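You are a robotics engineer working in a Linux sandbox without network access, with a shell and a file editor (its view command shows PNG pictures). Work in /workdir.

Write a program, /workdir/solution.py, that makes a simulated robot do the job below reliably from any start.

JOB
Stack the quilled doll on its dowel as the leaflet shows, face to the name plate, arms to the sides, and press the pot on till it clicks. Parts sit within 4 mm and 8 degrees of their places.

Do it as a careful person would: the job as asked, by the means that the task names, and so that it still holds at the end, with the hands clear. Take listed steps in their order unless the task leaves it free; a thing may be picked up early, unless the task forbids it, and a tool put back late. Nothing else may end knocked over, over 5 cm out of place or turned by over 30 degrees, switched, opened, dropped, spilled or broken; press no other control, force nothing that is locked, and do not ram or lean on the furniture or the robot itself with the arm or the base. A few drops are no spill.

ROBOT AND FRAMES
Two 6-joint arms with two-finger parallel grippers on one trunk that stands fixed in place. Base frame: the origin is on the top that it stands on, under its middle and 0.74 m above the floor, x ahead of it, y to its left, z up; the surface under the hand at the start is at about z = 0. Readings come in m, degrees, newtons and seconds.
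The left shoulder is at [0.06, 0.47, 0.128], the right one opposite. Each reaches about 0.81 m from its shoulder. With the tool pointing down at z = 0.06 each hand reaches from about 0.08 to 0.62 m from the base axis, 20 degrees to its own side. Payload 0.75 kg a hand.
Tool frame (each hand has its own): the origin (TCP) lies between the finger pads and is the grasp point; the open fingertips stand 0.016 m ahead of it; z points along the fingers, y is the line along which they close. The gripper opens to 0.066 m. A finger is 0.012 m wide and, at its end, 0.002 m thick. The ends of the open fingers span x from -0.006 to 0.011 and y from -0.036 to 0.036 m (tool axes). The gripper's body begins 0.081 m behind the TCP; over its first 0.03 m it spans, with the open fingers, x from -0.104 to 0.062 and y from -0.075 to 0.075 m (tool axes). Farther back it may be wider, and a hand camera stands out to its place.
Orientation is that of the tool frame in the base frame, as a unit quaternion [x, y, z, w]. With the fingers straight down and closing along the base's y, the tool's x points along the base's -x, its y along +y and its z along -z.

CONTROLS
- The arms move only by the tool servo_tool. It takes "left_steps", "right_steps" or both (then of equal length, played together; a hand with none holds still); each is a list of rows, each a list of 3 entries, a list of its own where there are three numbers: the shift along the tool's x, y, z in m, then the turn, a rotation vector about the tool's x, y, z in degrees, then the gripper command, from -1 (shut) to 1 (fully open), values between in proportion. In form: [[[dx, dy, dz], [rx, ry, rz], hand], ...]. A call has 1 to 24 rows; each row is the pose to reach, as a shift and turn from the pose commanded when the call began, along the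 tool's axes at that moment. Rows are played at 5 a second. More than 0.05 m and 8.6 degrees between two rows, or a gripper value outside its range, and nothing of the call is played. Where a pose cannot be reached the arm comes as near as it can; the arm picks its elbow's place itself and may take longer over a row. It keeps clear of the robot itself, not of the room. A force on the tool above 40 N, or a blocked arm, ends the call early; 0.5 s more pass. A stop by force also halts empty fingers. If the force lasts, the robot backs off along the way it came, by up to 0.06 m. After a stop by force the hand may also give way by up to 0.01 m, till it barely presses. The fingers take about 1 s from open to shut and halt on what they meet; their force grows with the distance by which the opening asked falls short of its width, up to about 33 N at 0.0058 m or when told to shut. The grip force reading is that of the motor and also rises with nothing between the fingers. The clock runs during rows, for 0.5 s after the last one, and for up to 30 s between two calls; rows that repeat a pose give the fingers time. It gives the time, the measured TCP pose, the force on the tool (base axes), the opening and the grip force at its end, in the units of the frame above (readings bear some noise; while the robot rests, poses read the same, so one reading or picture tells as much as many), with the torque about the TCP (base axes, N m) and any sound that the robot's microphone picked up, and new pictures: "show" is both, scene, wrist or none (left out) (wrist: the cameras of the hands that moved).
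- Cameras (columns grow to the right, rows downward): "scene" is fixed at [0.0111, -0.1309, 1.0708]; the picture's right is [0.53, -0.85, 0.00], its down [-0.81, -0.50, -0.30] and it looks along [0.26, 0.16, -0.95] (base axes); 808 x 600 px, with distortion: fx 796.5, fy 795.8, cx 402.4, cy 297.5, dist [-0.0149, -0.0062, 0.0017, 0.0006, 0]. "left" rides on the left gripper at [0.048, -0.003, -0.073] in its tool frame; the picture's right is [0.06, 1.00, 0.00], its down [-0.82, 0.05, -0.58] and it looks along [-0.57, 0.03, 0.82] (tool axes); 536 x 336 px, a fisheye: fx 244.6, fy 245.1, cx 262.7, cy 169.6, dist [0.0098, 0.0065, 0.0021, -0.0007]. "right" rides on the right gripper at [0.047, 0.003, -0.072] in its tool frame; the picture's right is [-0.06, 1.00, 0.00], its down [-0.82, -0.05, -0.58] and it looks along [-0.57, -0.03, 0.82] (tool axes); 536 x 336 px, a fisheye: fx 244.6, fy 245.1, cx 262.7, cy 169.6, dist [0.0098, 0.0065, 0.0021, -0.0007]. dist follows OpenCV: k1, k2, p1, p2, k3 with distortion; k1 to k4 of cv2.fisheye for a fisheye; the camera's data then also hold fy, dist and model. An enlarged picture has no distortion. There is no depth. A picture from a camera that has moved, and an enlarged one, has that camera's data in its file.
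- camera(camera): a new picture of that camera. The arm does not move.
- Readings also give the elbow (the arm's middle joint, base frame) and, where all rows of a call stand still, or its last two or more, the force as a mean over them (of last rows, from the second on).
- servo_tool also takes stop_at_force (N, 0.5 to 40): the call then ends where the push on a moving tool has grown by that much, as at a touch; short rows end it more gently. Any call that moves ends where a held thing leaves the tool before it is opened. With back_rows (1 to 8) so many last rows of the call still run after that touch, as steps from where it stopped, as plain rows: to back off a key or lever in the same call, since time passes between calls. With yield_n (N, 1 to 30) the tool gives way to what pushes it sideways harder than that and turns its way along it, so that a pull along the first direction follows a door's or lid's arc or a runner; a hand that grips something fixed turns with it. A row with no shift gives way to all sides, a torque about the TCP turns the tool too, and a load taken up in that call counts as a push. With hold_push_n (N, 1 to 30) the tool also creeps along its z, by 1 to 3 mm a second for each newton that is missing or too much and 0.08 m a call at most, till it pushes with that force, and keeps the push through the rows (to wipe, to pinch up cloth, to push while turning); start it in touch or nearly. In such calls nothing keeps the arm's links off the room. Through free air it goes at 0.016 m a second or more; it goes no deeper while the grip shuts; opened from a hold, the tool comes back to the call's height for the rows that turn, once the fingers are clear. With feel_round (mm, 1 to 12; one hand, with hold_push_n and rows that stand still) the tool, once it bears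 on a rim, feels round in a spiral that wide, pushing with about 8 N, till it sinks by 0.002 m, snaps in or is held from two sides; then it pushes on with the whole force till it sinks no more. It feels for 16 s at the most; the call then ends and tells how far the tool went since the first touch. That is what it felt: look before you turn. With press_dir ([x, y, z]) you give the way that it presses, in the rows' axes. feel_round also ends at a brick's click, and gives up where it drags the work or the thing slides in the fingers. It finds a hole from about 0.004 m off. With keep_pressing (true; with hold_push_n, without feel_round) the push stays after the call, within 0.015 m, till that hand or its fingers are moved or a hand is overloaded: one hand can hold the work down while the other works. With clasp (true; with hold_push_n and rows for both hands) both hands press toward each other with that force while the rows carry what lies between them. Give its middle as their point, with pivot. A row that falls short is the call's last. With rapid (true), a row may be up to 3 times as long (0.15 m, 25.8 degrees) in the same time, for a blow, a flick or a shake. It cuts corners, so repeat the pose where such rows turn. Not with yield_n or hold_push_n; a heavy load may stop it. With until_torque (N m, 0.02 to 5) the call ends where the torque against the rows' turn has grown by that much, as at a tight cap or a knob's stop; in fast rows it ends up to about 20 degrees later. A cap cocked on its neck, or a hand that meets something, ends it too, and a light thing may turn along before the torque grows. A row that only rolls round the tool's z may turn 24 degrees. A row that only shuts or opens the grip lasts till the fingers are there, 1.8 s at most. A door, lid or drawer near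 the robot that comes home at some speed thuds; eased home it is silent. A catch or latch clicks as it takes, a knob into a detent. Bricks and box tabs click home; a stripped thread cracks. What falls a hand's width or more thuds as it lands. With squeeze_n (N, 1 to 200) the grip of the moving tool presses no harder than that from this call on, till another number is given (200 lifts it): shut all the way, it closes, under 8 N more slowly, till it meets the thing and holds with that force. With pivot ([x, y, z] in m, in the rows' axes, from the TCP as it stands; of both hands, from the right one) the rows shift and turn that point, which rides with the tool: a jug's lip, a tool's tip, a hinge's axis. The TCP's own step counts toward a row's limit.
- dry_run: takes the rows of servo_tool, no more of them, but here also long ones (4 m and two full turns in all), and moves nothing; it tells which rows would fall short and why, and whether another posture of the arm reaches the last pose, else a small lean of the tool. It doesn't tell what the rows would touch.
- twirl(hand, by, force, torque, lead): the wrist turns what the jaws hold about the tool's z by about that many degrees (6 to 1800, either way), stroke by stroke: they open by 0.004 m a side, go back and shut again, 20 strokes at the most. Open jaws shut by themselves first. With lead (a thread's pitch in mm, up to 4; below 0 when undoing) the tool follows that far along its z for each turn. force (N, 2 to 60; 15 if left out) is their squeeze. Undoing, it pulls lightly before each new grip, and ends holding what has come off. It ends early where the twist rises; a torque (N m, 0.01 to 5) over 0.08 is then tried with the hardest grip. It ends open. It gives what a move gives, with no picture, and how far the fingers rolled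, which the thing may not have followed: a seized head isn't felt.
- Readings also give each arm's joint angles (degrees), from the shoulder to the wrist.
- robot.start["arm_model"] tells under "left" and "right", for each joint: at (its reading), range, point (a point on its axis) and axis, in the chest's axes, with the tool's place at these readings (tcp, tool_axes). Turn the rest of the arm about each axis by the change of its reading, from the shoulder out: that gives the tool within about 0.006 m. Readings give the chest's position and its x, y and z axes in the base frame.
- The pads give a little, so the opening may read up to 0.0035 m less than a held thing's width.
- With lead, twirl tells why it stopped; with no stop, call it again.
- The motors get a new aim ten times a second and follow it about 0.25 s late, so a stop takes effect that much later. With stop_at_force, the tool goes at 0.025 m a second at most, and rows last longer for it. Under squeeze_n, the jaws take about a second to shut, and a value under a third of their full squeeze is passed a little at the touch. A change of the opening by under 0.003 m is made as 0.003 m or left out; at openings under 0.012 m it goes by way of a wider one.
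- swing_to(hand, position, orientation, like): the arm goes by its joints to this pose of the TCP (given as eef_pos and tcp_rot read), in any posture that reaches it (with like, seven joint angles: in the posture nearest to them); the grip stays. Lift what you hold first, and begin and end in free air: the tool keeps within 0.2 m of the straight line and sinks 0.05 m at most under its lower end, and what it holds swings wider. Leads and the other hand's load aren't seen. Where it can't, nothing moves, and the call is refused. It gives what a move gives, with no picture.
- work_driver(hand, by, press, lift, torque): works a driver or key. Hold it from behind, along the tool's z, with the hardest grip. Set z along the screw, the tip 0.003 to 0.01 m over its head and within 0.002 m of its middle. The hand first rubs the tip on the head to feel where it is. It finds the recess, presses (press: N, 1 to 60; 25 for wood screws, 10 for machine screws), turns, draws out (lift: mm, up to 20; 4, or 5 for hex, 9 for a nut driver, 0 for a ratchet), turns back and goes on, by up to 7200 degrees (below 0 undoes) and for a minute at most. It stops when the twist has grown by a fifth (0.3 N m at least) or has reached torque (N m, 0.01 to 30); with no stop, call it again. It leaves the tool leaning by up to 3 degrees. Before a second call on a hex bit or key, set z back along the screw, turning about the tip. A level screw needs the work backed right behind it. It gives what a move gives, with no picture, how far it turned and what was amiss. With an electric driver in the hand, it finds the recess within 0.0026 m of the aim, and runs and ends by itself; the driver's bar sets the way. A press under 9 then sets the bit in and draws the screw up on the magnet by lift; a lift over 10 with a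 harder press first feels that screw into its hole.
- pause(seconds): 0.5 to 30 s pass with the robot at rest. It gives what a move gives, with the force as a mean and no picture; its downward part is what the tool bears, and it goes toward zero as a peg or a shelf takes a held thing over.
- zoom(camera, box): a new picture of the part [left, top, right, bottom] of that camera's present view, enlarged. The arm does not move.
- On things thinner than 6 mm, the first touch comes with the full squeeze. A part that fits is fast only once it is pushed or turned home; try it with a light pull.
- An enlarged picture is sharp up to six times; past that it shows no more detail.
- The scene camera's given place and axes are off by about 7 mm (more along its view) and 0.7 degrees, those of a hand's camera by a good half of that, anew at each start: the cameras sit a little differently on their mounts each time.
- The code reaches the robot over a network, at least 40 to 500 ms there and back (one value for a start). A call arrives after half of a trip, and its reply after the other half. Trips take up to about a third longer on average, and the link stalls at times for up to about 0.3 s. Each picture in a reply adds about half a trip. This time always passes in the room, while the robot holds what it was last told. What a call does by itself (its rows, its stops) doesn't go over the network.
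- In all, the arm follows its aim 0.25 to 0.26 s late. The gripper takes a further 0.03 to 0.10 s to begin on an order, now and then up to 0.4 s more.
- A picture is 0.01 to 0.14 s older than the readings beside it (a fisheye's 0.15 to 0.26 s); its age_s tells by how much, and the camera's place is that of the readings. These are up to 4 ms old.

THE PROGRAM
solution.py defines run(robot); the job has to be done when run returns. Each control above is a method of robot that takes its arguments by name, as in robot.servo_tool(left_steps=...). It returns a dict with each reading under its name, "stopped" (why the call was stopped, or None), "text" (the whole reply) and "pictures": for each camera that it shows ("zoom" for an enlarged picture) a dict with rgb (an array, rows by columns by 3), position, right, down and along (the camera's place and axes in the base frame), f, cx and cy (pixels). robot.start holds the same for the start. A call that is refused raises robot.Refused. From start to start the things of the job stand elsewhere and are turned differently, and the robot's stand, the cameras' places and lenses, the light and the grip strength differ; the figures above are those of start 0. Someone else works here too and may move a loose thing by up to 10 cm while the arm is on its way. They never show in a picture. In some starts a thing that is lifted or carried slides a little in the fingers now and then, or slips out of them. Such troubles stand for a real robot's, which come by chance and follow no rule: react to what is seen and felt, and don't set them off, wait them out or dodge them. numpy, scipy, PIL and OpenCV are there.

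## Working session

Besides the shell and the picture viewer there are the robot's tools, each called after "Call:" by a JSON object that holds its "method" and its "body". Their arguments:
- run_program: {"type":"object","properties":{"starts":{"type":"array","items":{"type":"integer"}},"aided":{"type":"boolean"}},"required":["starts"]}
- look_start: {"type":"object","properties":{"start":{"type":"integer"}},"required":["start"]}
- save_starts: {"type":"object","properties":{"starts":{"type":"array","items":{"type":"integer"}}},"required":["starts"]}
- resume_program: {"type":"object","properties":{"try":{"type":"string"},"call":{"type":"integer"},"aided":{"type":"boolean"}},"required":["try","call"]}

Start 0 reads:
time_s: 0.0
left_eef_pos: [0.3427, 0.0832, 0.2155]
left_tcp_rot: [0.003, 1.0, 0.009, -0.007]
left_wrist_force: [-0.4, -0.3, 0.9]
left_moment: [0.02, 0.03, 0.01]
left_width: 0.066
left_gripper_force: 0.1
left_joint angles: [53.8, 26.5, 0.0, 54.8, 0.1, 100.0, 53.5]
left_elbow: [0.17, 0.3192, 0.3701]
right_eef_pos: [0.3571, -0.2158, 0.2169]
right_tcp_rot: [-0.003, 1.0, -0.007, -0.009]
right_wrist_force: [0.0, 0.1, -0.2]
right_moment: [0.01, -0.04, 0.01]
right_width: 0.066
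right_gripper_force: 0.1
right_joint angles: [40.5, 6.9, 0.0, 83.4, 0.1, 90.9, 40.2]
right_elbow: [0.1331, -0.4079, 0.4192]
chest position: [-0.0002, 0.0001, 0.1278]
chest axes: [[1.0, 0.0004, 0.0], [-0.0004, 1.0, 0.0], [0.0, 0.0, 1.0]]
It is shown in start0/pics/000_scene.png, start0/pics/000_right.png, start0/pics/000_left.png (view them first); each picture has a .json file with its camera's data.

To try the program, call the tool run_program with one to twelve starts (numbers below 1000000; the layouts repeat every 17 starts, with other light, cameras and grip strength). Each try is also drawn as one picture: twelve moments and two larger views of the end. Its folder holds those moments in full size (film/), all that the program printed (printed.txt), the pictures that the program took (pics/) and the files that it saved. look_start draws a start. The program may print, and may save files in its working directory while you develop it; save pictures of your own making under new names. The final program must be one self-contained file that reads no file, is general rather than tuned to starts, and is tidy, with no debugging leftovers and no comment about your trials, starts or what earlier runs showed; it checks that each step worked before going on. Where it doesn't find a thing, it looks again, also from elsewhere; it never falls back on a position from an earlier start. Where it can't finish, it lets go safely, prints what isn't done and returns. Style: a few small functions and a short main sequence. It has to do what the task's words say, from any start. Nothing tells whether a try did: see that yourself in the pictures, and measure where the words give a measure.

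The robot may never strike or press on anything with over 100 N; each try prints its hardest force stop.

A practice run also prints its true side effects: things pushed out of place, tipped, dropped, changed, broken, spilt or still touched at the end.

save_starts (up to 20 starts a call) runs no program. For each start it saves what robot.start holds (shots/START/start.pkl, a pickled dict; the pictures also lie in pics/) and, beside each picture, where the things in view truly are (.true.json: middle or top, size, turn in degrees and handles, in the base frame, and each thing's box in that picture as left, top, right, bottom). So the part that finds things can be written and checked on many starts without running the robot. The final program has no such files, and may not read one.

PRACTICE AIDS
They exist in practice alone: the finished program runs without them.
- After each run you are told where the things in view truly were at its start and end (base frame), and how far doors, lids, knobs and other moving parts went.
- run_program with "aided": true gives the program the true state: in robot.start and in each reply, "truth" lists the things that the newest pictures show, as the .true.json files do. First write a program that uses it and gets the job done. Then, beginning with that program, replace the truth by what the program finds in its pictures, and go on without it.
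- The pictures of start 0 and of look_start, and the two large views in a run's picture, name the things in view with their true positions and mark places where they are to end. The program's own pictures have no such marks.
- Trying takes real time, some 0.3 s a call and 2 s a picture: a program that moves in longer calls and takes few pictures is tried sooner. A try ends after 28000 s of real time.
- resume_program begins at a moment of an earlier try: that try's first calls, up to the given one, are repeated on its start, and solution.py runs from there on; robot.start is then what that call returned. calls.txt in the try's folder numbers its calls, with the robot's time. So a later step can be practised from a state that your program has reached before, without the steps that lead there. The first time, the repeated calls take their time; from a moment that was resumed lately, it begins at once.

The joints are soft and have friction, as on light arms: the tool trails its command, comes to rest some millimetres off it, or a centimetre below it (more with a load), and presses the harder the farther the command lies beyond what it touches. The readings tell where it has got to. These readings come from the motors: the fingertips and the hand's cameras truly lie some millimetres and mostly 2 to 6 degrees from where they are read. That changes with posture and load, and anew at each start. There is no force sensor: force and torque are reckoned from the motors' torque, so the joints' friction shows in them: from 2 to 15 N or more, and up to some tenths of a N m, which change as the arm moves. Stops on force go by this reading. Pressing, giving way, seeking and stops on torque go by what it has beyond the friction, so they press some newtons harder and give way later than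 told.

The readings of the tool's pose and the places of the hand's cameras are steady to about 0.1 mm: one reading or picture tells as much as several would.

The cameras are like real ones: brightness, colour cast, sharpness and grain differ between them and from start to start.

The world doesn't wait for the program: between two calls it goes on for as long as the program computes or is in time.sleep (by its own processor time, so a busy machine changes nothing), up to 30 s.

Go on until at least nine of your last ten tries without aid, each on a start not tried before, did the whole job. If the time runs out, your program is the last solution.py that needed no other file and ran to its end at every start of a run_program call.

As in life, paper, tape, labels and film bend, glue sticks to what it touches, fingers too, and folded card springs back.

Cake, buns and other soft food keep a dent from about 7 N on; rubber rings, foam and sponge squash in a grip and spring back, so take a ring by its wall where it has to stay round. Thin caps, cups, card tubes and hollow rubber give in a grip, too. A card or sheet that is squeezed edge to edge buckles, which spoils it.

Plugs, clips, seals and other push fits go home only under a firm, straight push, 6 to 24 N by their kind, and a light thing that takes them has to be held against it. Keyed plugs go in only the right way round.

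```bash
cd /workdir; ls -laR . | head -50; cat start0/pics/*.json; nproc; free -g; python3 -c "import cv2, scipy, numpy; print(cv2.__version__, scipy.__version__, numpy.__version__)"
```

```text
.:
total 16
drwxr-xr-x  4 agent agent 4096 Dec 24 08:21 .
drwxr-xr-x 22 root  root  4096 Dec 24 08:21 ..
drwxr-xr-x  2 agent agent 4096 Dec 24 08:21 pics
drwxr-xr-x  3 agent agent 4096 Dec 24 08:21 start0

./pics:
total 8
drwxr-xr-x 2 agent agent 4096 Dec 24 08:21 .
drwxr-xr-x 4 agent agent 4096 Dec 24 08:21 ..

./start0:
total 12
drwxr-xr-x 3 agent agent 4096 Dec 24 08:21 .
drwxr-xr-x 4 agent agent 4096 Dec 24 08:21 ..
drwxr-xr-x 2 agent agent 4096 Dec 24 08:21 pics

./start0/pics:
total 1324
drwxr-xr-x 2 agent agent   4096 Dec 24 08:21 .
drwxr-xr-x 3 agent agent   4096 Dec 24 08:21 ..
-rw-r--r-- 1 agent agent    273 Jan  1  1970 000_left.json
-rw-r--r-- 1 agent agent 292678 Jan  1  1970 000_left.png
-rw-r--r-- 1 agent agent    275 Jan  1  1970 000_right.json
-rw-r--r-- 1 agent agent 269576 Jan  1  1970 000_right.png
-rw-r--r-- 1 agent agent    277 Jan  1  1970 000_scene.json
-rw-r--r-- 1 agent agent 770014 Jan  1  1970 000_scene.png
{"position": [0.2964, 0.0795, 0.2896], "right": [-0.0543, 0.9984, 0.0186], "down": [0.8248, 0.0344, 0.5643], "along": [0.5628, 0.0459, -0.8253], "f": 244.6, "cx": 262.7, "cy": 169.6, "fy": 245.1, "dist": [0.0098, 0.0065, 0.0021, -0.0007], "model": "fisheye", "age_s": 0.19}{"position": [0.3109, -0.2123, 0.29], "right": [0.0544, 0.9984, -0.0147], "down": [0.8267, -0.0367, 0.5615], "along": [0.5601, -0.0427, -0.8274], "f": 244.6, "cx": 262.7, "cy": 169.6, "fy": 245.1, "dist": [0.0098, 0.0065, 0.0021, -0.0007], "model": "fisheye", "age_s": 0.219}{"position": [0.0111, -0.1309, 1.0708], "right": [0.5283, -0.8491, 0.0], "down": [-0.8093, -0.5035, -0.3027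], "along": [0.257, 0.1599, -0.9531], "f": 796.5, "cx": 402.4, "cy": 297.5, "fy": 795.8, "dist": [-0.0149, -0.0062, 0.0017, 0.0006, 0], "model": "radial", "age_s": 0.104}2
               total        used        free      shared  buff/cache   available
Mem:               3           0           3           0           0           3
Swap:              0           0           0
4.12.0 1.16.1 2.3.5
```

View /workdir/start0/pics/000_scene.png

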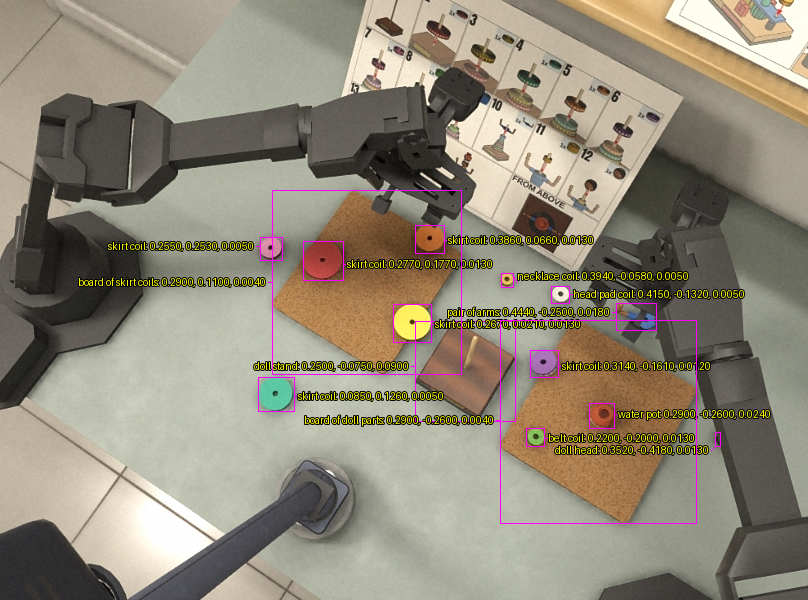

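View /workdir/start0/pics/000_right.png

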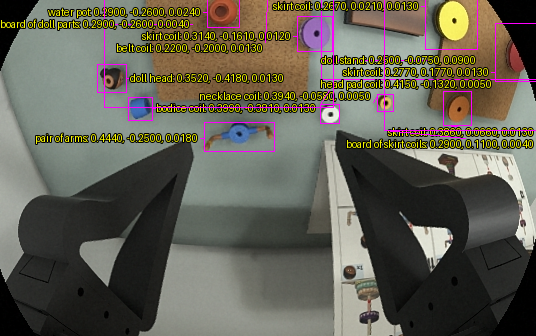

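View /workdir/start0/pics/000_left.png

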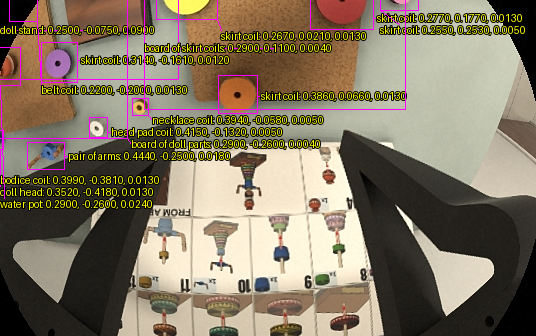

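Call:
{"method": "save_starts", "body": {"starts": [0,1,2,3,4,5,6,7,8,9,10,11,12,13,14,15,16]}}

```text
shots/0: start.pkl, pics/000_scene.true.json, pics/000_right.true.json, pics/000_left.true.json
shots/1: start.pkl, pics/000_scene.true.json, pics/000_right.true.json, pics/000_left.true.json
shots/2: start.pkl, pics/000_scene.true.json, pics/000_right.true.json, pics/000_left.true.json
shots/3: start.pkl, pics/000_scene.true.json, pics/000_right.true.json, pics/000_left.true.json
shots/4: start.pkl, pics/000_scene.true.json, pics/000_right.true.json, pics/000_left.true.json
shots/5: start.pkl, pics/000_scene.true.json, pics/000_right.true.json, pics/000_left.true.json
shots/6: start.pkl, pics/000_scene.true.json, pics/000_right.true.json, pics/000_left.true.json
shots/7: start.pkl, pics/000_scene.true.json, pics/000_right.true.json, pics/000_left.true.json
shots/8: start.pkl, pics/000_scene.true.json, pics/000_right.true.json, pics/000_left.true.json
shots/9: start.pkl, pics/000_scene.true.json, pics/000_right.true.json, pics/000_left.true.json
shots/10: start.pkl, pics/000_scene.true.json, pics/000_right.true.json, pics/000_left.true.json
shots/11: start.pkl, pics/000_scene.true.json, pics/000_right.true.json, pics/000_left.true.json
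shots/12: start.pkl, pics/000_scene.true.json, pics/000_right.true.json, pics/000_left.true.json
shots/13: start.pkl, pics/000_scene.true.json, pics/000_right.true.json, pics/000_left.true.json
shots/14: start.pkl, pics/000_scene.true.json, pics/000_right.true.json, pics/000_left.true.json
shots/15: start.pkl, pics/000_scene.true.json, pics/000_right.true.json, pics/000_left.true.json
shots/16: start.pkl, pics/000_scene.true.json, pics/000_right.true.json, pics/000_left.true.json
```

Call:
{"method": "look_start", "body": {"start": 1}}

```text
time_s: 0.0
left_eef_pos: [0.3373, 0.1021, 0.216]
left_tcp_rot: [0.004, 1.0, 0.009, -0.008]
left_wrist_force: [0.4, 0.5, 1.5]
left_moment: [0.05, -0.06, 0.03]
left_width: 0.066
left_gripper_force: 0.1
left_joint angles: [53.0, 21.9, 0.0, 62.1, 0.1, 97.4, 52.5]
left_elbow: [0.1609, 0.3371, 0.384]
right_eef_pos: [0.3048, -0.1783, 0.2501]
right_tcp_rot: [-0.003, 1.0, -0.007, -0.006]
right_wrist_force: [-0.3, 0.5, 0.4]
right_moment: [-0.02, 0.08, 0.0]
right_width: 0.066
right_gripper_force: 0.0
right_joint angles: [50.0, 5.1, 0.0, 79.6, 0.0, 96.5, 49.7]
right_elbow: [0.1151, -0.404, 0.4218]
chest position: [-0.0001, -0.0001, 0.128]
chest axes: [[1.0, 0.0004, 0.0], [-0.0004, 1.0, 0.0], [0.0, 0.0, 1.0]]
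pictures: runs/002_start1/pics/000_scene.png, runs/002_start1/pics/000_right.png, runs/002_start1/pics/000_left.png
```

```bash
cd /workdir; ls -R shots/0; cat shots/0/pics/000_scene.true.json; echo; python3 -c "
import pickle
d=pickle.load(open('shots/0/start.pkl','rb'))
for k,v in d.items():
    if k=='pictures':
        for c,p in v.items(): print(c,{a:(b if a!='rgb' else b.shape) for a,b in p.items()})
    else: print(k,v)
"
```

```text
shots/0:
pics
start.pkl

shots/0/pics:
000_left.json
000_left.png
000_left.true.json
000_right.json
000_right.png
000_right.true.json
000_scene.json
000_scene.png
000_scene.true.json
{"time_s": 0.0, "things": [{"name": "doll stand", "centre": [0.25, -0.075, 0.09], "size": [0.1, 0.1, 0.179], "yaw": -90.0, "tilt": 0, "foot_top_z": [0.0, 0.179], "box": [415, 321, 515, 421]}, {"name": "skirt coil", "centre": [0.277, 0.177, 0.013], "size": [0.056, 0.056, 0.01], "yaw": 3.0, "tilt": 0, "foot_top_z": [0.008, 0.018], "box": [303, 241, 343, 280]}, {"name": "skirt coil", "centre": [0.267, 0.021, 0.013], "size": [0.051, 0.051, 0.01], "yaw": -13.0, "tilt": 0, "foot_top_z": [0.008, 0.018], "box": [393, 304, 431, 342]}, {"name": "skirt coil", "centre": [0.085, 0.126, 0.005], "size": [0.046, 0.046, 0.01], "yaw": -112.0, "tilt": 0, "foot_top_z": [0.0, 0.01], "box": [258, 377, 294, 411]}, {"name": "skirt coil", "centre": [0.386, 0.066, 0.013], "size": [0.041, 0.041, 0.01], "yaw": 19.0, "tilt": 0, "foot_top_z": [0.008, 0.018], "box": [415, 225, 444, 253]}, {"name": "skirt coil", "centre": [0.314, -0.161, 0.012], "size": [0.036, 0.036, 0.01], "yaw": 163.0, "tilt": 23, "foot_top_z": [-0.002, 0.025], "box": [530, 350, 558, 377]}, {"name": "skirt coil", "centre": [0.255, 0.253, 0.005], "size": [0.031, 0.031, 0.01], "yaw": -90.0, "tilt": 0, "foot_top_z": [0.0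, 0.01], "box": [260, 237, 282, 260]}, {"name": "belt coil", "centre": [0.22, -0.2, 0.013], "size": [0.022, 0.022, 0.01], "yaw": -90.0, "tilt": 0, "foot_top_z": [0.008, 0.018], "box": [526, 428, 544, 446]}, {"name": "bodice coil", "centre": [0.399, -0.381, 0.013], "size": [0.027, 0.027, 0.02], "yaw": 18.0, "tilt": 81, "foot_top_z": [-0.008, 0.033]}, {"name": "pair of arms", "centre": [0.444, -0.25, 0.018], "size": [0.09, 0.027, 0.035], "yaw": 101.0, "tilt": 0, "foot_top_z": [0.0, 0.035], "box": [616, 303, 656, 330]}, {"name": "necklace coil", "centre": [0.394, -0.058, 0.005], "size": [0.017, 0.017, 0.009], "yaw": 96.0, "tilt": 0, "foot_top_z": [0.0, 0.009], "box": [501, 273, 513, 287]}, {"name": "doll head", "centre": [0.352, -0.418, 0.013], "size": [0.028, 0.036, 0.026], "yaw": 143.0, "tilt": 0, "foot_top_z": [0.0, 0.026], "box": [715, 432, 720, 446]}, {"name": "head pad coil", "centre": [0.415, -0.132, 0.005], "size": [0.023, 0.023, 0.009], "yaw": 172.0, "tilt": 0, "foot_top_z": [0.0, 0.009], "box": [551, 286, 569, 303]}, {"name": "water pot", "centre": [0.29, -0.26, 0.024], "size": [0.031, 0.031, 0.031], "yaw": -90.0, "tilt": 0, "foot_top_z": [0.008, 0.039], "box": [589, 403, 614, 428]}, {"name": "board of skirt coils", "centre": [0.29, 0.11, 0.004], "size": [0.19, 0.21, 0.008], "yaw": -90.0, "tilt": 0, "foot_top_z": [0.0, 0.008], "box": [272, 190, 461, 374]}, {"name": "board of doll parts", "centre": [0.29, -0.26, 0.004], "size": [0.19, 0.21, 0.008], "yaw": -90.0, "tilt": 0, "foot_top_z": [0.0, 0.008], "box": [500, 320, 696, 523]}]}
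stopped None
text time_s: 0.0
left_eef_pos: [0.3427, 0.0832, 0.2155]
left_tcp_rot: [0.003, 1.0, 0.009, -0.007]
left_wrist_force: [-0.4, -0.3, 0.9]
left_moment: [0.02, 0.03, 0.01]
left_width: 0.066
left_gripper_force: 0.1
left_joint angles: [53.8, 26.5, 0.0, 54.8, 0.1, 100.0, 53.5]
left_elbow: [0.17, 0.3192, 0.3701]
right_eef_pos: [0.3571, -0.2158, 0.2169]
right_tcp_rot: [-0.003, 1.0, -0.007, -0.009]
right_wrist_force: [0.0, 0.1, -0.2]
right_moment: [0.01, -0.04, 0.01]
right_width: 0.066
right_gripper_force: 0.1
right_joint angles: [40.5, 6.9, 0.0, 83.4, 0.1, 90.9, 40.2]
right_elbow: [0.1331, -0.4079, 0.4192]
chest position: [-0.0002, 0.0001, 0.1278]
chest axes: [[1.0, 0.0004, 0.0], [-0.0004, 1.0, 0.0], [0.0, 0.0, 1.0]]
time_s 0.0
left_eef_pos [0.3427, 0.0832, 0.2155]
left_tcp_rot [0.003, 1.0, 0.009, -0.007]
left_wrist_force [-0.4, -0.3, 0.9]
left_moment [0.02, 0.03, 0.01]
left_width 0.066
left_gripper_force 0.1
left_joint angles [53.8, 26.5, 0.0, 54.8, 0.1, 100.0, 53.5]
left_elbow [0.17, 0.3192, 0.3701]
right_eef_pos [0.3571, -0.2158, 0.2169]
right_tcp_rot [-0.003, 1.0, -0.007, -0.009]
right_wrist_force [0.0, 0.1, -0.2]
right_moment [0.01, -0.04, 0.01]
right_width 0.066
right_gripper_force 0.1
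right_joint angles [40.5, 6.9, 0.0, 83.4, 0.1, 90.9, 40.2]
right_elbow [0.1331, -0.4079, 0.4192]
chest position [-0.0002, 0.0001, 0.1278]
chest axes [[1.0, 0.0004, 0.0], [-0.0004, 1.0, 0.0], [0.0, 0.0, 1.0]]
scene {'position': array([ 0.0111, -0.1309,  1.0708]), 'right': array([ 0.5283, -0.8491,  0.    ]), 'down': array([-0.8093, -0.5035, -0.3027]), 'along': array([ 0.257 ,  0.1599, -0.9531]), 'f': 796.5, 'cx': 402.4, 'cy': 297.5, 'fy': 795.8, 'dist': array([-0.0149, -0.0062,  0.0017,  0.0006,  0.    ]), 'model': 'radial', 'age_s': 0.104, 'rgb': (600, 808, 3)}
right {'position': array([ 0.3109, -0.2123,  0.29  ]), 'right': array([ 0.0544,  0.9984, -0.0147]), 'down': array([ 0.8267, -0.0367,  0.5615]), 'along': array([ 0.5601, -0.0427, -0.8274]), 'f': 244.6, 'cx': 262.7, 'cy': 169.6, 'fy': 245.1, 'dist': array([ 0.0098,  0.0065,  0.0021, -0.0007]), 'model': 'fisheye', 'age_s': 0.219, 'rgb': (336, 536, 3)}
left {'position': array([0.2964, 0.0795, 0.2896]), 'right': array([-0.0543,  0.9984,  0.0186]), 'down': array([0.8248, 0.0344, 0.5643]), 'along': array([ 0.5628,  0.0459, -0.8253]), 'f': 244.6, 'cx': 262.7, 'cy': 169.6, 'fy': 245.1, 'dist': array([ 0.0098,  0.0065,  0.0021, -0.0007]), 'model': 'fisheye', 'age_s': 0.19, 'rgb': (336, 536, 3)}
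arm_model {'left': {'at': [53.85, 26.51, 0.0, 54.79, 0.06, 100.02, 53.46], 'range': [[-175.0, 175.0], [-104.0, 70.0], [0.0, 0.0], [2.0, 178.0], [-175.0, 175.0], [-105.0, 126.0], [-175.0, 175.0]], 'point': [[0.06, 0.47, -0.048], [0.06, 0.47, 0.0], [0.06, 0.47, 0.0], [0.1704, 0.3188, 0.2419], [0.2871, 0.1592, 0.2721], [0.3454, 0.0794, 0.2873], [0.3439, 0.0813, 0.1825]], 'axis': [[0.0, 0.0, -1.0], [0.8075, 0.5899, 0.0], [0.0, 0.0, 0.0], [0.8075, 0.5899, 0.0], [-0.5831, 0.7982, -0.1512], [0.8075, 0.5898, -0.001], [0.0144, -0.0181, 0.9997]], 'slides': [False, False, False, False, False, False, False], 'tcp': [0.3426, 0.083, 0.0876], 'tool_axes': [[-0.9999, 0.0061, 0.0137], [0.0063, 0.9998, 0.018], [-0.0136, 0.0181, -0.9997]]}, 'right': {'at': [40.5, 6.93, 0.0, 83.45, 0.06, 90.9, 40.2], 'range': [[-175.0, 175.0], [-104.0, 70.0], [0.0, 0.0], [2.0, 178.0], [-175.0, 175.0], [-105.0, 126.0], [-175.0, 175.0]], 'point': [[0.06, -0.47, -0.048], [0.06, -0.47, 0.0], [0.06, -0.47, 0.0], [0.1325, -0.4081, 0.2907], [0.2845, -0.2782, 0.2894], [0.3606, -0.2133, 0.2887], [0.3587, -0.2147, 0.184]], 'axis': [[0.0, 0.0, 1.0], [-0.6495, 0.7603, 0.0], [0.0, 0.0, 0.0], [-0.6495, 0.7603, 0.0], [0.7603, 0.6495, -0.0065], [-0.6495, 0.7604, 0.0011], [-0.0175, -0.0136, -0.9998]], 'slides': [False, False, False, False, False, False, False], 'tcp': [0.3571, -0.216, 0.089], 'tool_axes': [[-0.9998, -0.0045, 0.0168], [-0.0047, 0.9999, -0.0135], [-0.0168, -0.0136, -0.9998]]}}
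```

View /workdir/runs/002_start1/pics/000_scene.png

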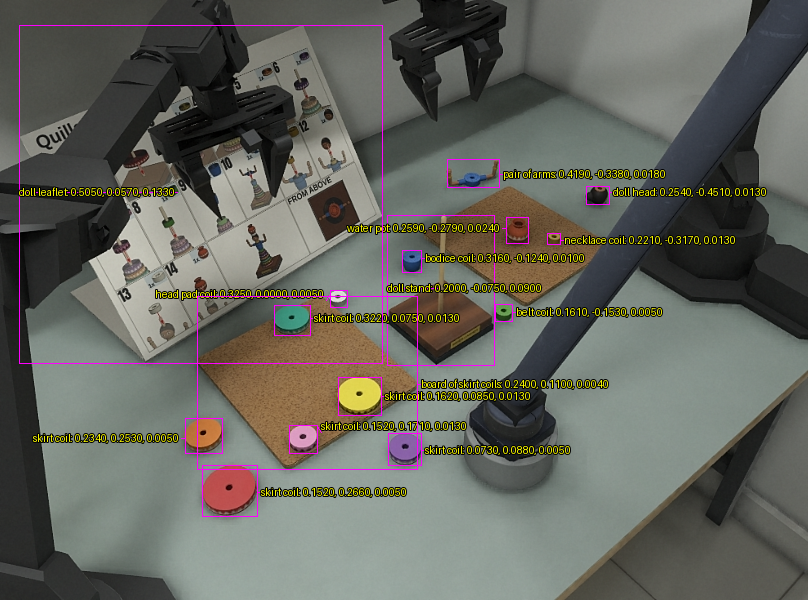

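```bash
cd /workdir; mkdir -p v; cat > mont.py <<'E'
import cv2, sys, numpy as np
def mont(files, out, cols=3, scale=1.0, labels=None):
    ims=[cv2.imread(f) if isinstance(f,str) else f for f in files]
    ims=[cv2.resize(i,None,fx=scale,fy=scale,interpolation=cv2.INTER_AREA if scale<1 else cv2.INTER_CUBIC) for i in ims]
    h=max(i.shape[0] for i in ims); w=max(i.shape[1] for i in ims)
    rows=(len(ims)+cols-1)//cols
    M=np.zeros((rows*h,cols*w,3),np.uint8)
    for k,i in enumerate(ims):
        r,c=divmod(k,cols); M[r*h:r*h+i.shape[0],c*w:c*w+i.shape[1]]=i
        l=labels[k] if labels else (files[k][-28:] if isinstance(files[k],str) else str(k))
        cv2.putText(M,l,(c*w+4,r*h+14),0,0.45,(0,0,0),3); cv2.putText(M,l,(c*w+4,r*h+14),0,0.45,(0,255,255),1)
    cv2.imwrite(out,M)
if __name__=='__main__':
    mont(sys.argv[4:],sys.argv[1],int(sys.argv[2]),float(sys.argv[3]))
E
python3 mont.py v/a.png 3 0.8 shots/{0,1,2,3,4,5,6,7,8}/pics/000_scene.png; python3 mont.py v/b.png 3 0.8 shots/{9,10,11,12,13,14,15,16}/pics/000_scene.png
python3 - <<'E'
import json
for s in range(17):
    th={}
    for c in ['scene','left','right']:
        for t in json.load(open(f'shots/{s}/pics/000_{c}.true.json'))['things']:
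            th[(t['name'],t['size'][0])]=t
    cam=json.load(open(f'shots/{s}/pics/000_scene.json'))
    print('==',s,cam['position'],cam['along'],cam['f'],len(th))
    print('  '+'; '.join(f"{t['name'][:9]}{int(t['size'][0]*1000)} {t['centre'][0]:.2f},{t['centre'][1]:.2f},{t['centre'][2]:.3f}"+(f" T{t['tilt']}" if t['tilt'] else '')+(f" y{t['yaw']:.0f}" if t['name'] in('doll stand','doll head','pair of arms','doll leaflet') else '') for t in th.values()))
E
```

```text
== 0 [0.0111, -0.1309, 1.0708] [0.257, 0.1599, -0.9531] 796.5 16
  doll stan100 0.25,-0.07,0.090 y-90; skirt coi56 0.28,0.18,0.013; skirt coi51 0.27,0.02,0.013; skirt coi46 0.09,0.13,0.005; skirt coi41 0.39,0.07,0.013; skirt coi36 0.31,-0.16,0.012 T23; skirt coi31 0.26,0.25,0.005; belt coil22 0.22,-0.20,0.013; bodice co27 0.40,-0.38,0.013 T81; pair of a90 0.44,-0.25,0.018 y101; necklace 17 0.39,-0.06,0.005; doll head28 0.35,-0.42,0.013 y143; head pad 23 0.41,-0.13,0.005; water pot31 0.29,-0.26,0.024; board of 190 0.29,0.11,0.004; board of 190 0.29,-0.26,0.004
== 1 [-0.3232, 0.4157, 0.7012] [0.5739, -0.4652, -0.674] 760.5 16
  doll stan100 0.20,-0.07,0.090 y-90; skirt coi56 0.15,0.27,0.005; skirt coi51 0.16,0.09,0.013; skirt coi46 0.32,0.07,0.013; skirt coi41 0.23,0.25,0.005; skirt coi36 0.07,0.09,0.005; skirt coi31 0.15,0.17,0.013; belt coil22 0.16,-0.15,0.005; bodice co27 0.32,-0.12,0.010; pair of a90 0.42,-0.34,0.018 y69; necklace 17 0.22,-0.32,0.013; doll head28 0.25,-0.45,0.013 y-24; head pad 23 0.33,0.00,0.005; water pot31 0.26,-0.28,0.024; doll leaf420 0.51,0.06,0.133 y-83; board of 190 0.24,0.11,0.004
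== 2 [-0.1186, 0.0351, 1.3092] [0.3237, -0.0135, -0.9461] 798.2 16
  doll stan100 0.28,-0.04,0.090 y-86; skirt coi56 0.41,0.27,0.013; skirt coi51 0.32,0.09,0.013; skirt coi46 0.41,0.15,0.013; skirt coi41 0.43,0.04,0.005; skirt coi36 0.24,0.24,0.013; skirt coi31 0.45,-0.07,0.005; belt coil22 0.13,0.07,0.005; bodice co27 0.37,-0.10,0.014 T25; pair of a90 0.43,-0.18,0.026 y94; necklace 17 0.54,-0.23,0.005; doll head28 0.55,-0.17,0.013 y99; head pad 23 0.29,-0.23,0.013; water pot31 0.34,-0.21,0.024; board of 190 0.34,0.17,0.004; doll leaf420 0.59,0.11,0.133 y-91
== 3 [0.1252, 0.6874, 0.6296] [0.21, -0.7031, -0.6793] 748.9 16
  doll stan100 0.31,-0.04,0.090 y-86; skirt coi56 0.26,0.31,0.005; skirt coi51 0.22,0.10,0.011 T14; skirt coi46 0.43,0.30,0.005; skirt coi41 0.42,-0.02,0.005; skirt coi36 0.38,0.12,0.013; skirt coi31 0.45,0.12,0.011 T23; belt coil22 0.29,0.11,0.013; bodice co27 0.25,-0.41,0.010; pair of a90 0.42,-0.13,0.026 y-92; necklace 17 0.27,-0.20,0.013; doll head28 0.39,0.06,0.021 y-87; head pad 23 0.36,-0.35,0.005; water pot31 0.34,-0.21,0.024; board of 190 0.34,-0.21,0.004; board of 190 0.33,0.15,0.004
== 4 [-0.2647, 0.648, 0.3807] [0.6317, -0.7279, -0.2666] 798.2 16
  doll stan100 0.19,-0.03,0.090 y-93; skirt coi56 0.30,0.16,0.013; skirt coi51 0.13,0.10,0.011 T15; skirt coi46 0.31,-0.10,0.010 T12; skirt coi41 0.32,0.01,0.005; skirt coi36 0.19,0.30,0.005; skirt coi31 0.27,0.09,0.013; belt coil22 0.23,-0.11,0.010 T32; bodice co27 0.18,-0.21,0.018; pair of a90 0.41,-0.18,0.018 y-21; necklace 17 0.29,-0.18,0.013; doll head28 0.30,-0.35,0.013 y-89; head pad 23 0.30,-0.30,0.013; water pot31 0.24,-0.21,0.024; doll leaf420 0.48,0.11,0.133 y-91; board of 190 0.24,0.16,0.004
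== 5 [0.1806, 0.8186, 0.3429] [0.152, -0.9492, -0.2754] 747.5 16
  doll stan100 0.29,-0.03,0.090 y-102; skirt coi56 0.42,0.20,0.013; skirt coi51 0.17,0.12,0.005; skirt coi46 0.42,0.30,0.005; skirt coi41 0.28,0.18,0.013; skirt coi36 0.39,0.01,0.005; skirt coi31 0.32,0.31,0.005; belt coil22 0.29,-0.15,0.013; bodice co27 0.28,-0.26,0.018; pair of a90 0.42,-0.26,0.026 y93; necklace 17 0.48,-0.18,0.005; doll head28 0.39,0.08,0.021 y33; head pad 23 0.34,-0.12,0.013; water pot31 0.34,-0.21,0.024; board of 190 0.34,-0.21,0.004; board of 190 0.34,0.16,0.004
== 6 [-0.3159, 0.4758, 0.782] [0.4952, -0.485, -0.7207] 798.2 16
  doll stan100 0.12,-0.01,0.090 y-99; skirt coi56 0.23,0.34,0.005; skirt coi51 0.13,0.09,0.013; skirt coi46 0.26,0.05,0.009 T11; skirt coi41 0.04,0.20,0.005; skirt coi36 0.16,0.22,0.013; skirt coi31 0.15,0.31,0.005; belt coil22 0.14,-0.13,0.013; bodice co27 0.16,-0.26,0.018; pair of a90 0.40,-0.28,0.018 y-81; necklace 17 0.28,-0.16,0.013; doll head28 0.27,-0.09,0.013 T42 y131; head pad 23 0.16,-0.36,0.005; water pot31 0.20,-0.22,0.024; doll leaf420 0.42,0.12,0.133 y-86; board of 190 0.20,-0.22,0.004
== 7 [-0.6324, 1.1732, 0.8291] [0.5682, -0.6988, -0.4345] 798.2 16
  doll stan100 0.25,-0.03,0.090 y-90; skirt coi56 0.36,0.13,0.013; skirt coi51 0.28,0.07,0.013; skirt coi46 0.23,0.21,0.013; skirt coi41 0.13,0.17,0.005; skirt coi36 0.38,0.02,0.005; skirt coi31 0.17,0.24,0.005; belt coil22 0.19,-0.10,0.005; bodice co27 0.37,-0.10,0.018; pair of a90 0.46,-0.13,0.018 y-159; necklace 17 0.27,-0.36,0.005; doll head28 0.40,-0.36,0.013 y-58; head pad 23 0.43,-0.24,0.008 T21; water pot31 0.31,-0.20,0.024; board of 190 0.29,0.16,0.004; board of 190 0.31,-0.20,0.004
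== 8 [-0.1219, 0.419, 0.8753] [0.3523, -0.3708, -0.8593] 610.1 16
  doll stan100 0.23,-0.02,0.090 y-100; skirt coi56 0.30,0.21,0.013; skirt coi51 0.16,0.12,0.013; skirt coi46 0.35,0.04,0.009 T11; skirt coi41 0.12,0.20,0.009 T13; skirt coi36 0.26,0.34,0.005; skirt coi31 0.19,0.33,0.005; belt coil22 0.21,-0.12,0.013; bodice co27 0.35,-0.29,0.018; pair of a90 0.34,-0.15,0.026 y-72; necklace 17 0.28,-0.36,0.005; doll head28 0.35,-0.04,0.013 y115; head pad 23 0.24,-0.28,0.013; water pot31 0.25,-0.20,0.024; doll leaf420 0.51,0.10,0.133 y-91; board of 190 0.24,0.16,0.004
== 9 [-0.0902, 0.0136, 0.6448] [0.4946, 0.0964, -0.8637] 379.1 16
  doll stan100 0.19,-0.01,0.090 y-89; skirt coi56 0.27,0.32,0.005; skirt coi51 0.14,0.11,0.013; skirt coi46 0.34,0.01,0.005; skirt coi41 0.01,0.14,0.005; skirt coi36 0.19,0.34,0.005; skirt coi31 0.28,0.19,0.013; belt coil22 0.09,-0.12,0.005; bodice co27 0.29,-0.06,0.010; pair of a90 0.31,-0.19,0.026 y71; necklace 17 0.24,-0.14,0.013; doll head28 0.49,-0.13,0.013 y-63; head pad 23 0.21,-0.30,0.013; water pot31 0.24,-0.21,0.024; doll leaf420 0.48,0.12,0.133 y-90; board of 190 0.24,0.16,0.004
== 10 [-0.3846, 0.6296, 0.9977] [0.5005, -0.477, -0.7225] 798.2 16
  doll stan100 0.24,-0.02,0.090 y-88; skirt coi56 0.01,0.14,0.005; skirt coi51 0.21,0.08,0.013; skirt coi46 0.37,0.05,0.009 T11; skirt coi41 0.17,0.16,0.010 T15; skirt coi36 0.29,0.31,0.005; skirt coi31 0.38,-0.08,0.005; belt coil22 0.21,-0.10,0.009 T24; bodice co27 0.30,-0.30,0.018; pair of a90 0.34,-0.19,0.026 y-84; necklace 17 0.24,-0.26,0.013; doll head28 0.47,-0.21,0.013 y-70; head pad 23 0.39,-0.30,0.013; water pot31 0.29,-0.21,0.024; board of 190 0.29,-0.21,0.004; board of 190 0.29,0.16,0.004
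== 11 [-0.2729, -0.5038, 1.1107] [0.4768, 0.4421, -0.7597] 798.2 16
  doll stan100 0.28,-0.03,0.090 y-89; skirt coi56 0.39,0.01,0.005; skirt coi51 0.31,0.10,0.013; skirt coi46 0.34,0.30,0.005; skirt coi41 0.15,0.14,0.005; skirt coi36 0.18,0.26,0.005; skirt coi31 0.42,0.17,0.013; belt coil22 0.29,-0.14,0.013; bodice co27 0.47,-0.28,0.013 T81; pair of a90 0.54,-0.22,0.018 y-113; necklace 17 0.42,-0.20,0.013; doll head28 0.32,-0.35,0.013 y-175; head pad 23 0.42,-0.12,0.013; water pot31 0.34,-0.21,0.024; board of 190 0.34,0.16,0.004; doll leaf420 0.58,0.10,0.133 y-93
== 12 [-0.2836, 0.5324, 0.655] [0.5332, -0.5647, -0.63] 633.7 16
  doll stan100 0.19,-0.04,0.090 y-93; skirt coi56 0.06,0.17,0.005; skirt coi51 0.13,0.07,0.010 T11; skirt coi46 0.26,0.32,0.005; skirt coi41 0.06,0.28,0.005; skirt coi36 0.31,-0.07,0.005; skirt coi31 0.30,0.12,0.013; belt coil22 0.21,-0.17,0.013; bodice co27 0.33,-0.13,0.018; pair of a90 0.34,-0.32,0.022 T27 y144; necklace 17 0.13,-0.35,0.005; doll head28 0.35,-0.00,0.013 y84; head pad 23 0.44,-0.16,0.005; water pot31 0.24,-0.21,0.024; doll leaf420 0.49,0.11,0.133 y-90; board of 190 0.26,0.14,0.004
== 13 [-0.1902, 0.3917, 0.7956] [0.4791, -0.4089, -0.7767] 764.3 16
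  doll stan100 0.26,-0.07,0.090 y-82; skirt coi56 0.19,0.28,0.005; skirt coi51 0.23,0.06,0.013; skirt coi46 0.32,0.26,0.005; skirt coi41 0.08,0.10,0.005; skirt coi36 0.28,0.17,0.013; skirt coi31 0.23,0.18,0.013; belt coil22 0.26,-0.18,0.013; bodice co27 0.28,-0.42,0.010; pair of a90 0.39,-0.26,0.026 y-176; necklace 17 0.19,-0.43,0.005; doll head28 0.35,-0.31,0.021 y-169; head pad 23 0.34,-0.20,0.013; water pot31 0.29,-0.26,0.024; board of 190 0.29,0.11,0.004; doll leaf420 0.54,0.04,0.133 y-89
== 14 [-0.0813, 0.4422, 0.8553] [0.3375, -0.387, -0.8581] 782.9 16
  doll stan100 0.18,-0.04,0.090 y-91; skirt coi56 0.32,0.17,0.013; skirt coi51 0.12,0.08,0.013; skirt coi46 0.34,0.28,0.005; skirt coi41 0.29,-0.06,0.005; skirt coi36 0.24,0.10,0.013; skirt coi31 0.13,0.19,0.013; belt coil22 0.23,-0.15,0.013; bodice co27 0.42,-0.25,0.010; pair of a90 0.31,0.03,0.019 T6 y-29; necklace 17 0.38,-0.19,0.005; doll head28 0.21,-0.34,0.013 T139 y108; head pad 23 0.34,-0.30,0.013; water pot31 0.24,-0.21,0.024; board of 190 0.24,-0.21,0.004; doll leaf420 0.50,0.08,0.133 y-94
== 15 [-0.0849, -0.4845, 0.8534] [0.3092, 0.4567, -0.8342] 605.8 16
  doll stan100 0.21,-0.04,0.090 y-97; skirt coi56 0.33,0.20,0.013; skirt coi51 0.19,0.12,0.013; skirt coi46 0.32,0.02,0.005; skirt coi41 0.22,0.34,0.005; skirt coi36 0.07,0.19,0.005; skirt coi31 0.32,0.12,0.013; belt coil22 0.19,-0.18,0.013; bodice co27 0.33,-0.07,0.010; pair of a90 0.20,-0.34,0.021 T10 y-82; necklace 17 0.28,-0.26,0.013; doll head28 0.24,-0.14,0.021 y172; head pad 23 0.36,-0.26,0.009 T27; water pot31 0.25,-0.22,0.024; doll leaf420 0.50,0.11,0.133 y-88; board of 190 0.24,0.17,0.004
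== 16 [-0.2373, -0.2444, 1.2897] [0.4421, 0.1173, -0.8893] 798.2 16
  doll stan100 0.29,-0.07,0.090 y-90; skirt coi56 0.36,0.07,0.013; skirt coi51 0.26,0.04,0.013; skirt coi46 0.45,0.01,0.011 T16; skirt coi41 0.43,-0.11,0.005; skirt coi36 0.36,0.23,0.005; skirt coi31 0.21,0.16,0.005; belt coil22 0.29,-0.23,0.013; bodice co27 0.32,-0.33,0.018; pair of a90 0.47,-0.28,0.022 T29 y-103; necklace 17 0.42,-0.28,0.013; doll head28 0.41,-0.37,0.021 y80; head pad 23 0.24,-0.44,0.005; water pot31 0.36,-0.28,0.024; board of 190 0.35,0.11,0.004; board of 190 0.36,-0.28,0.004
```

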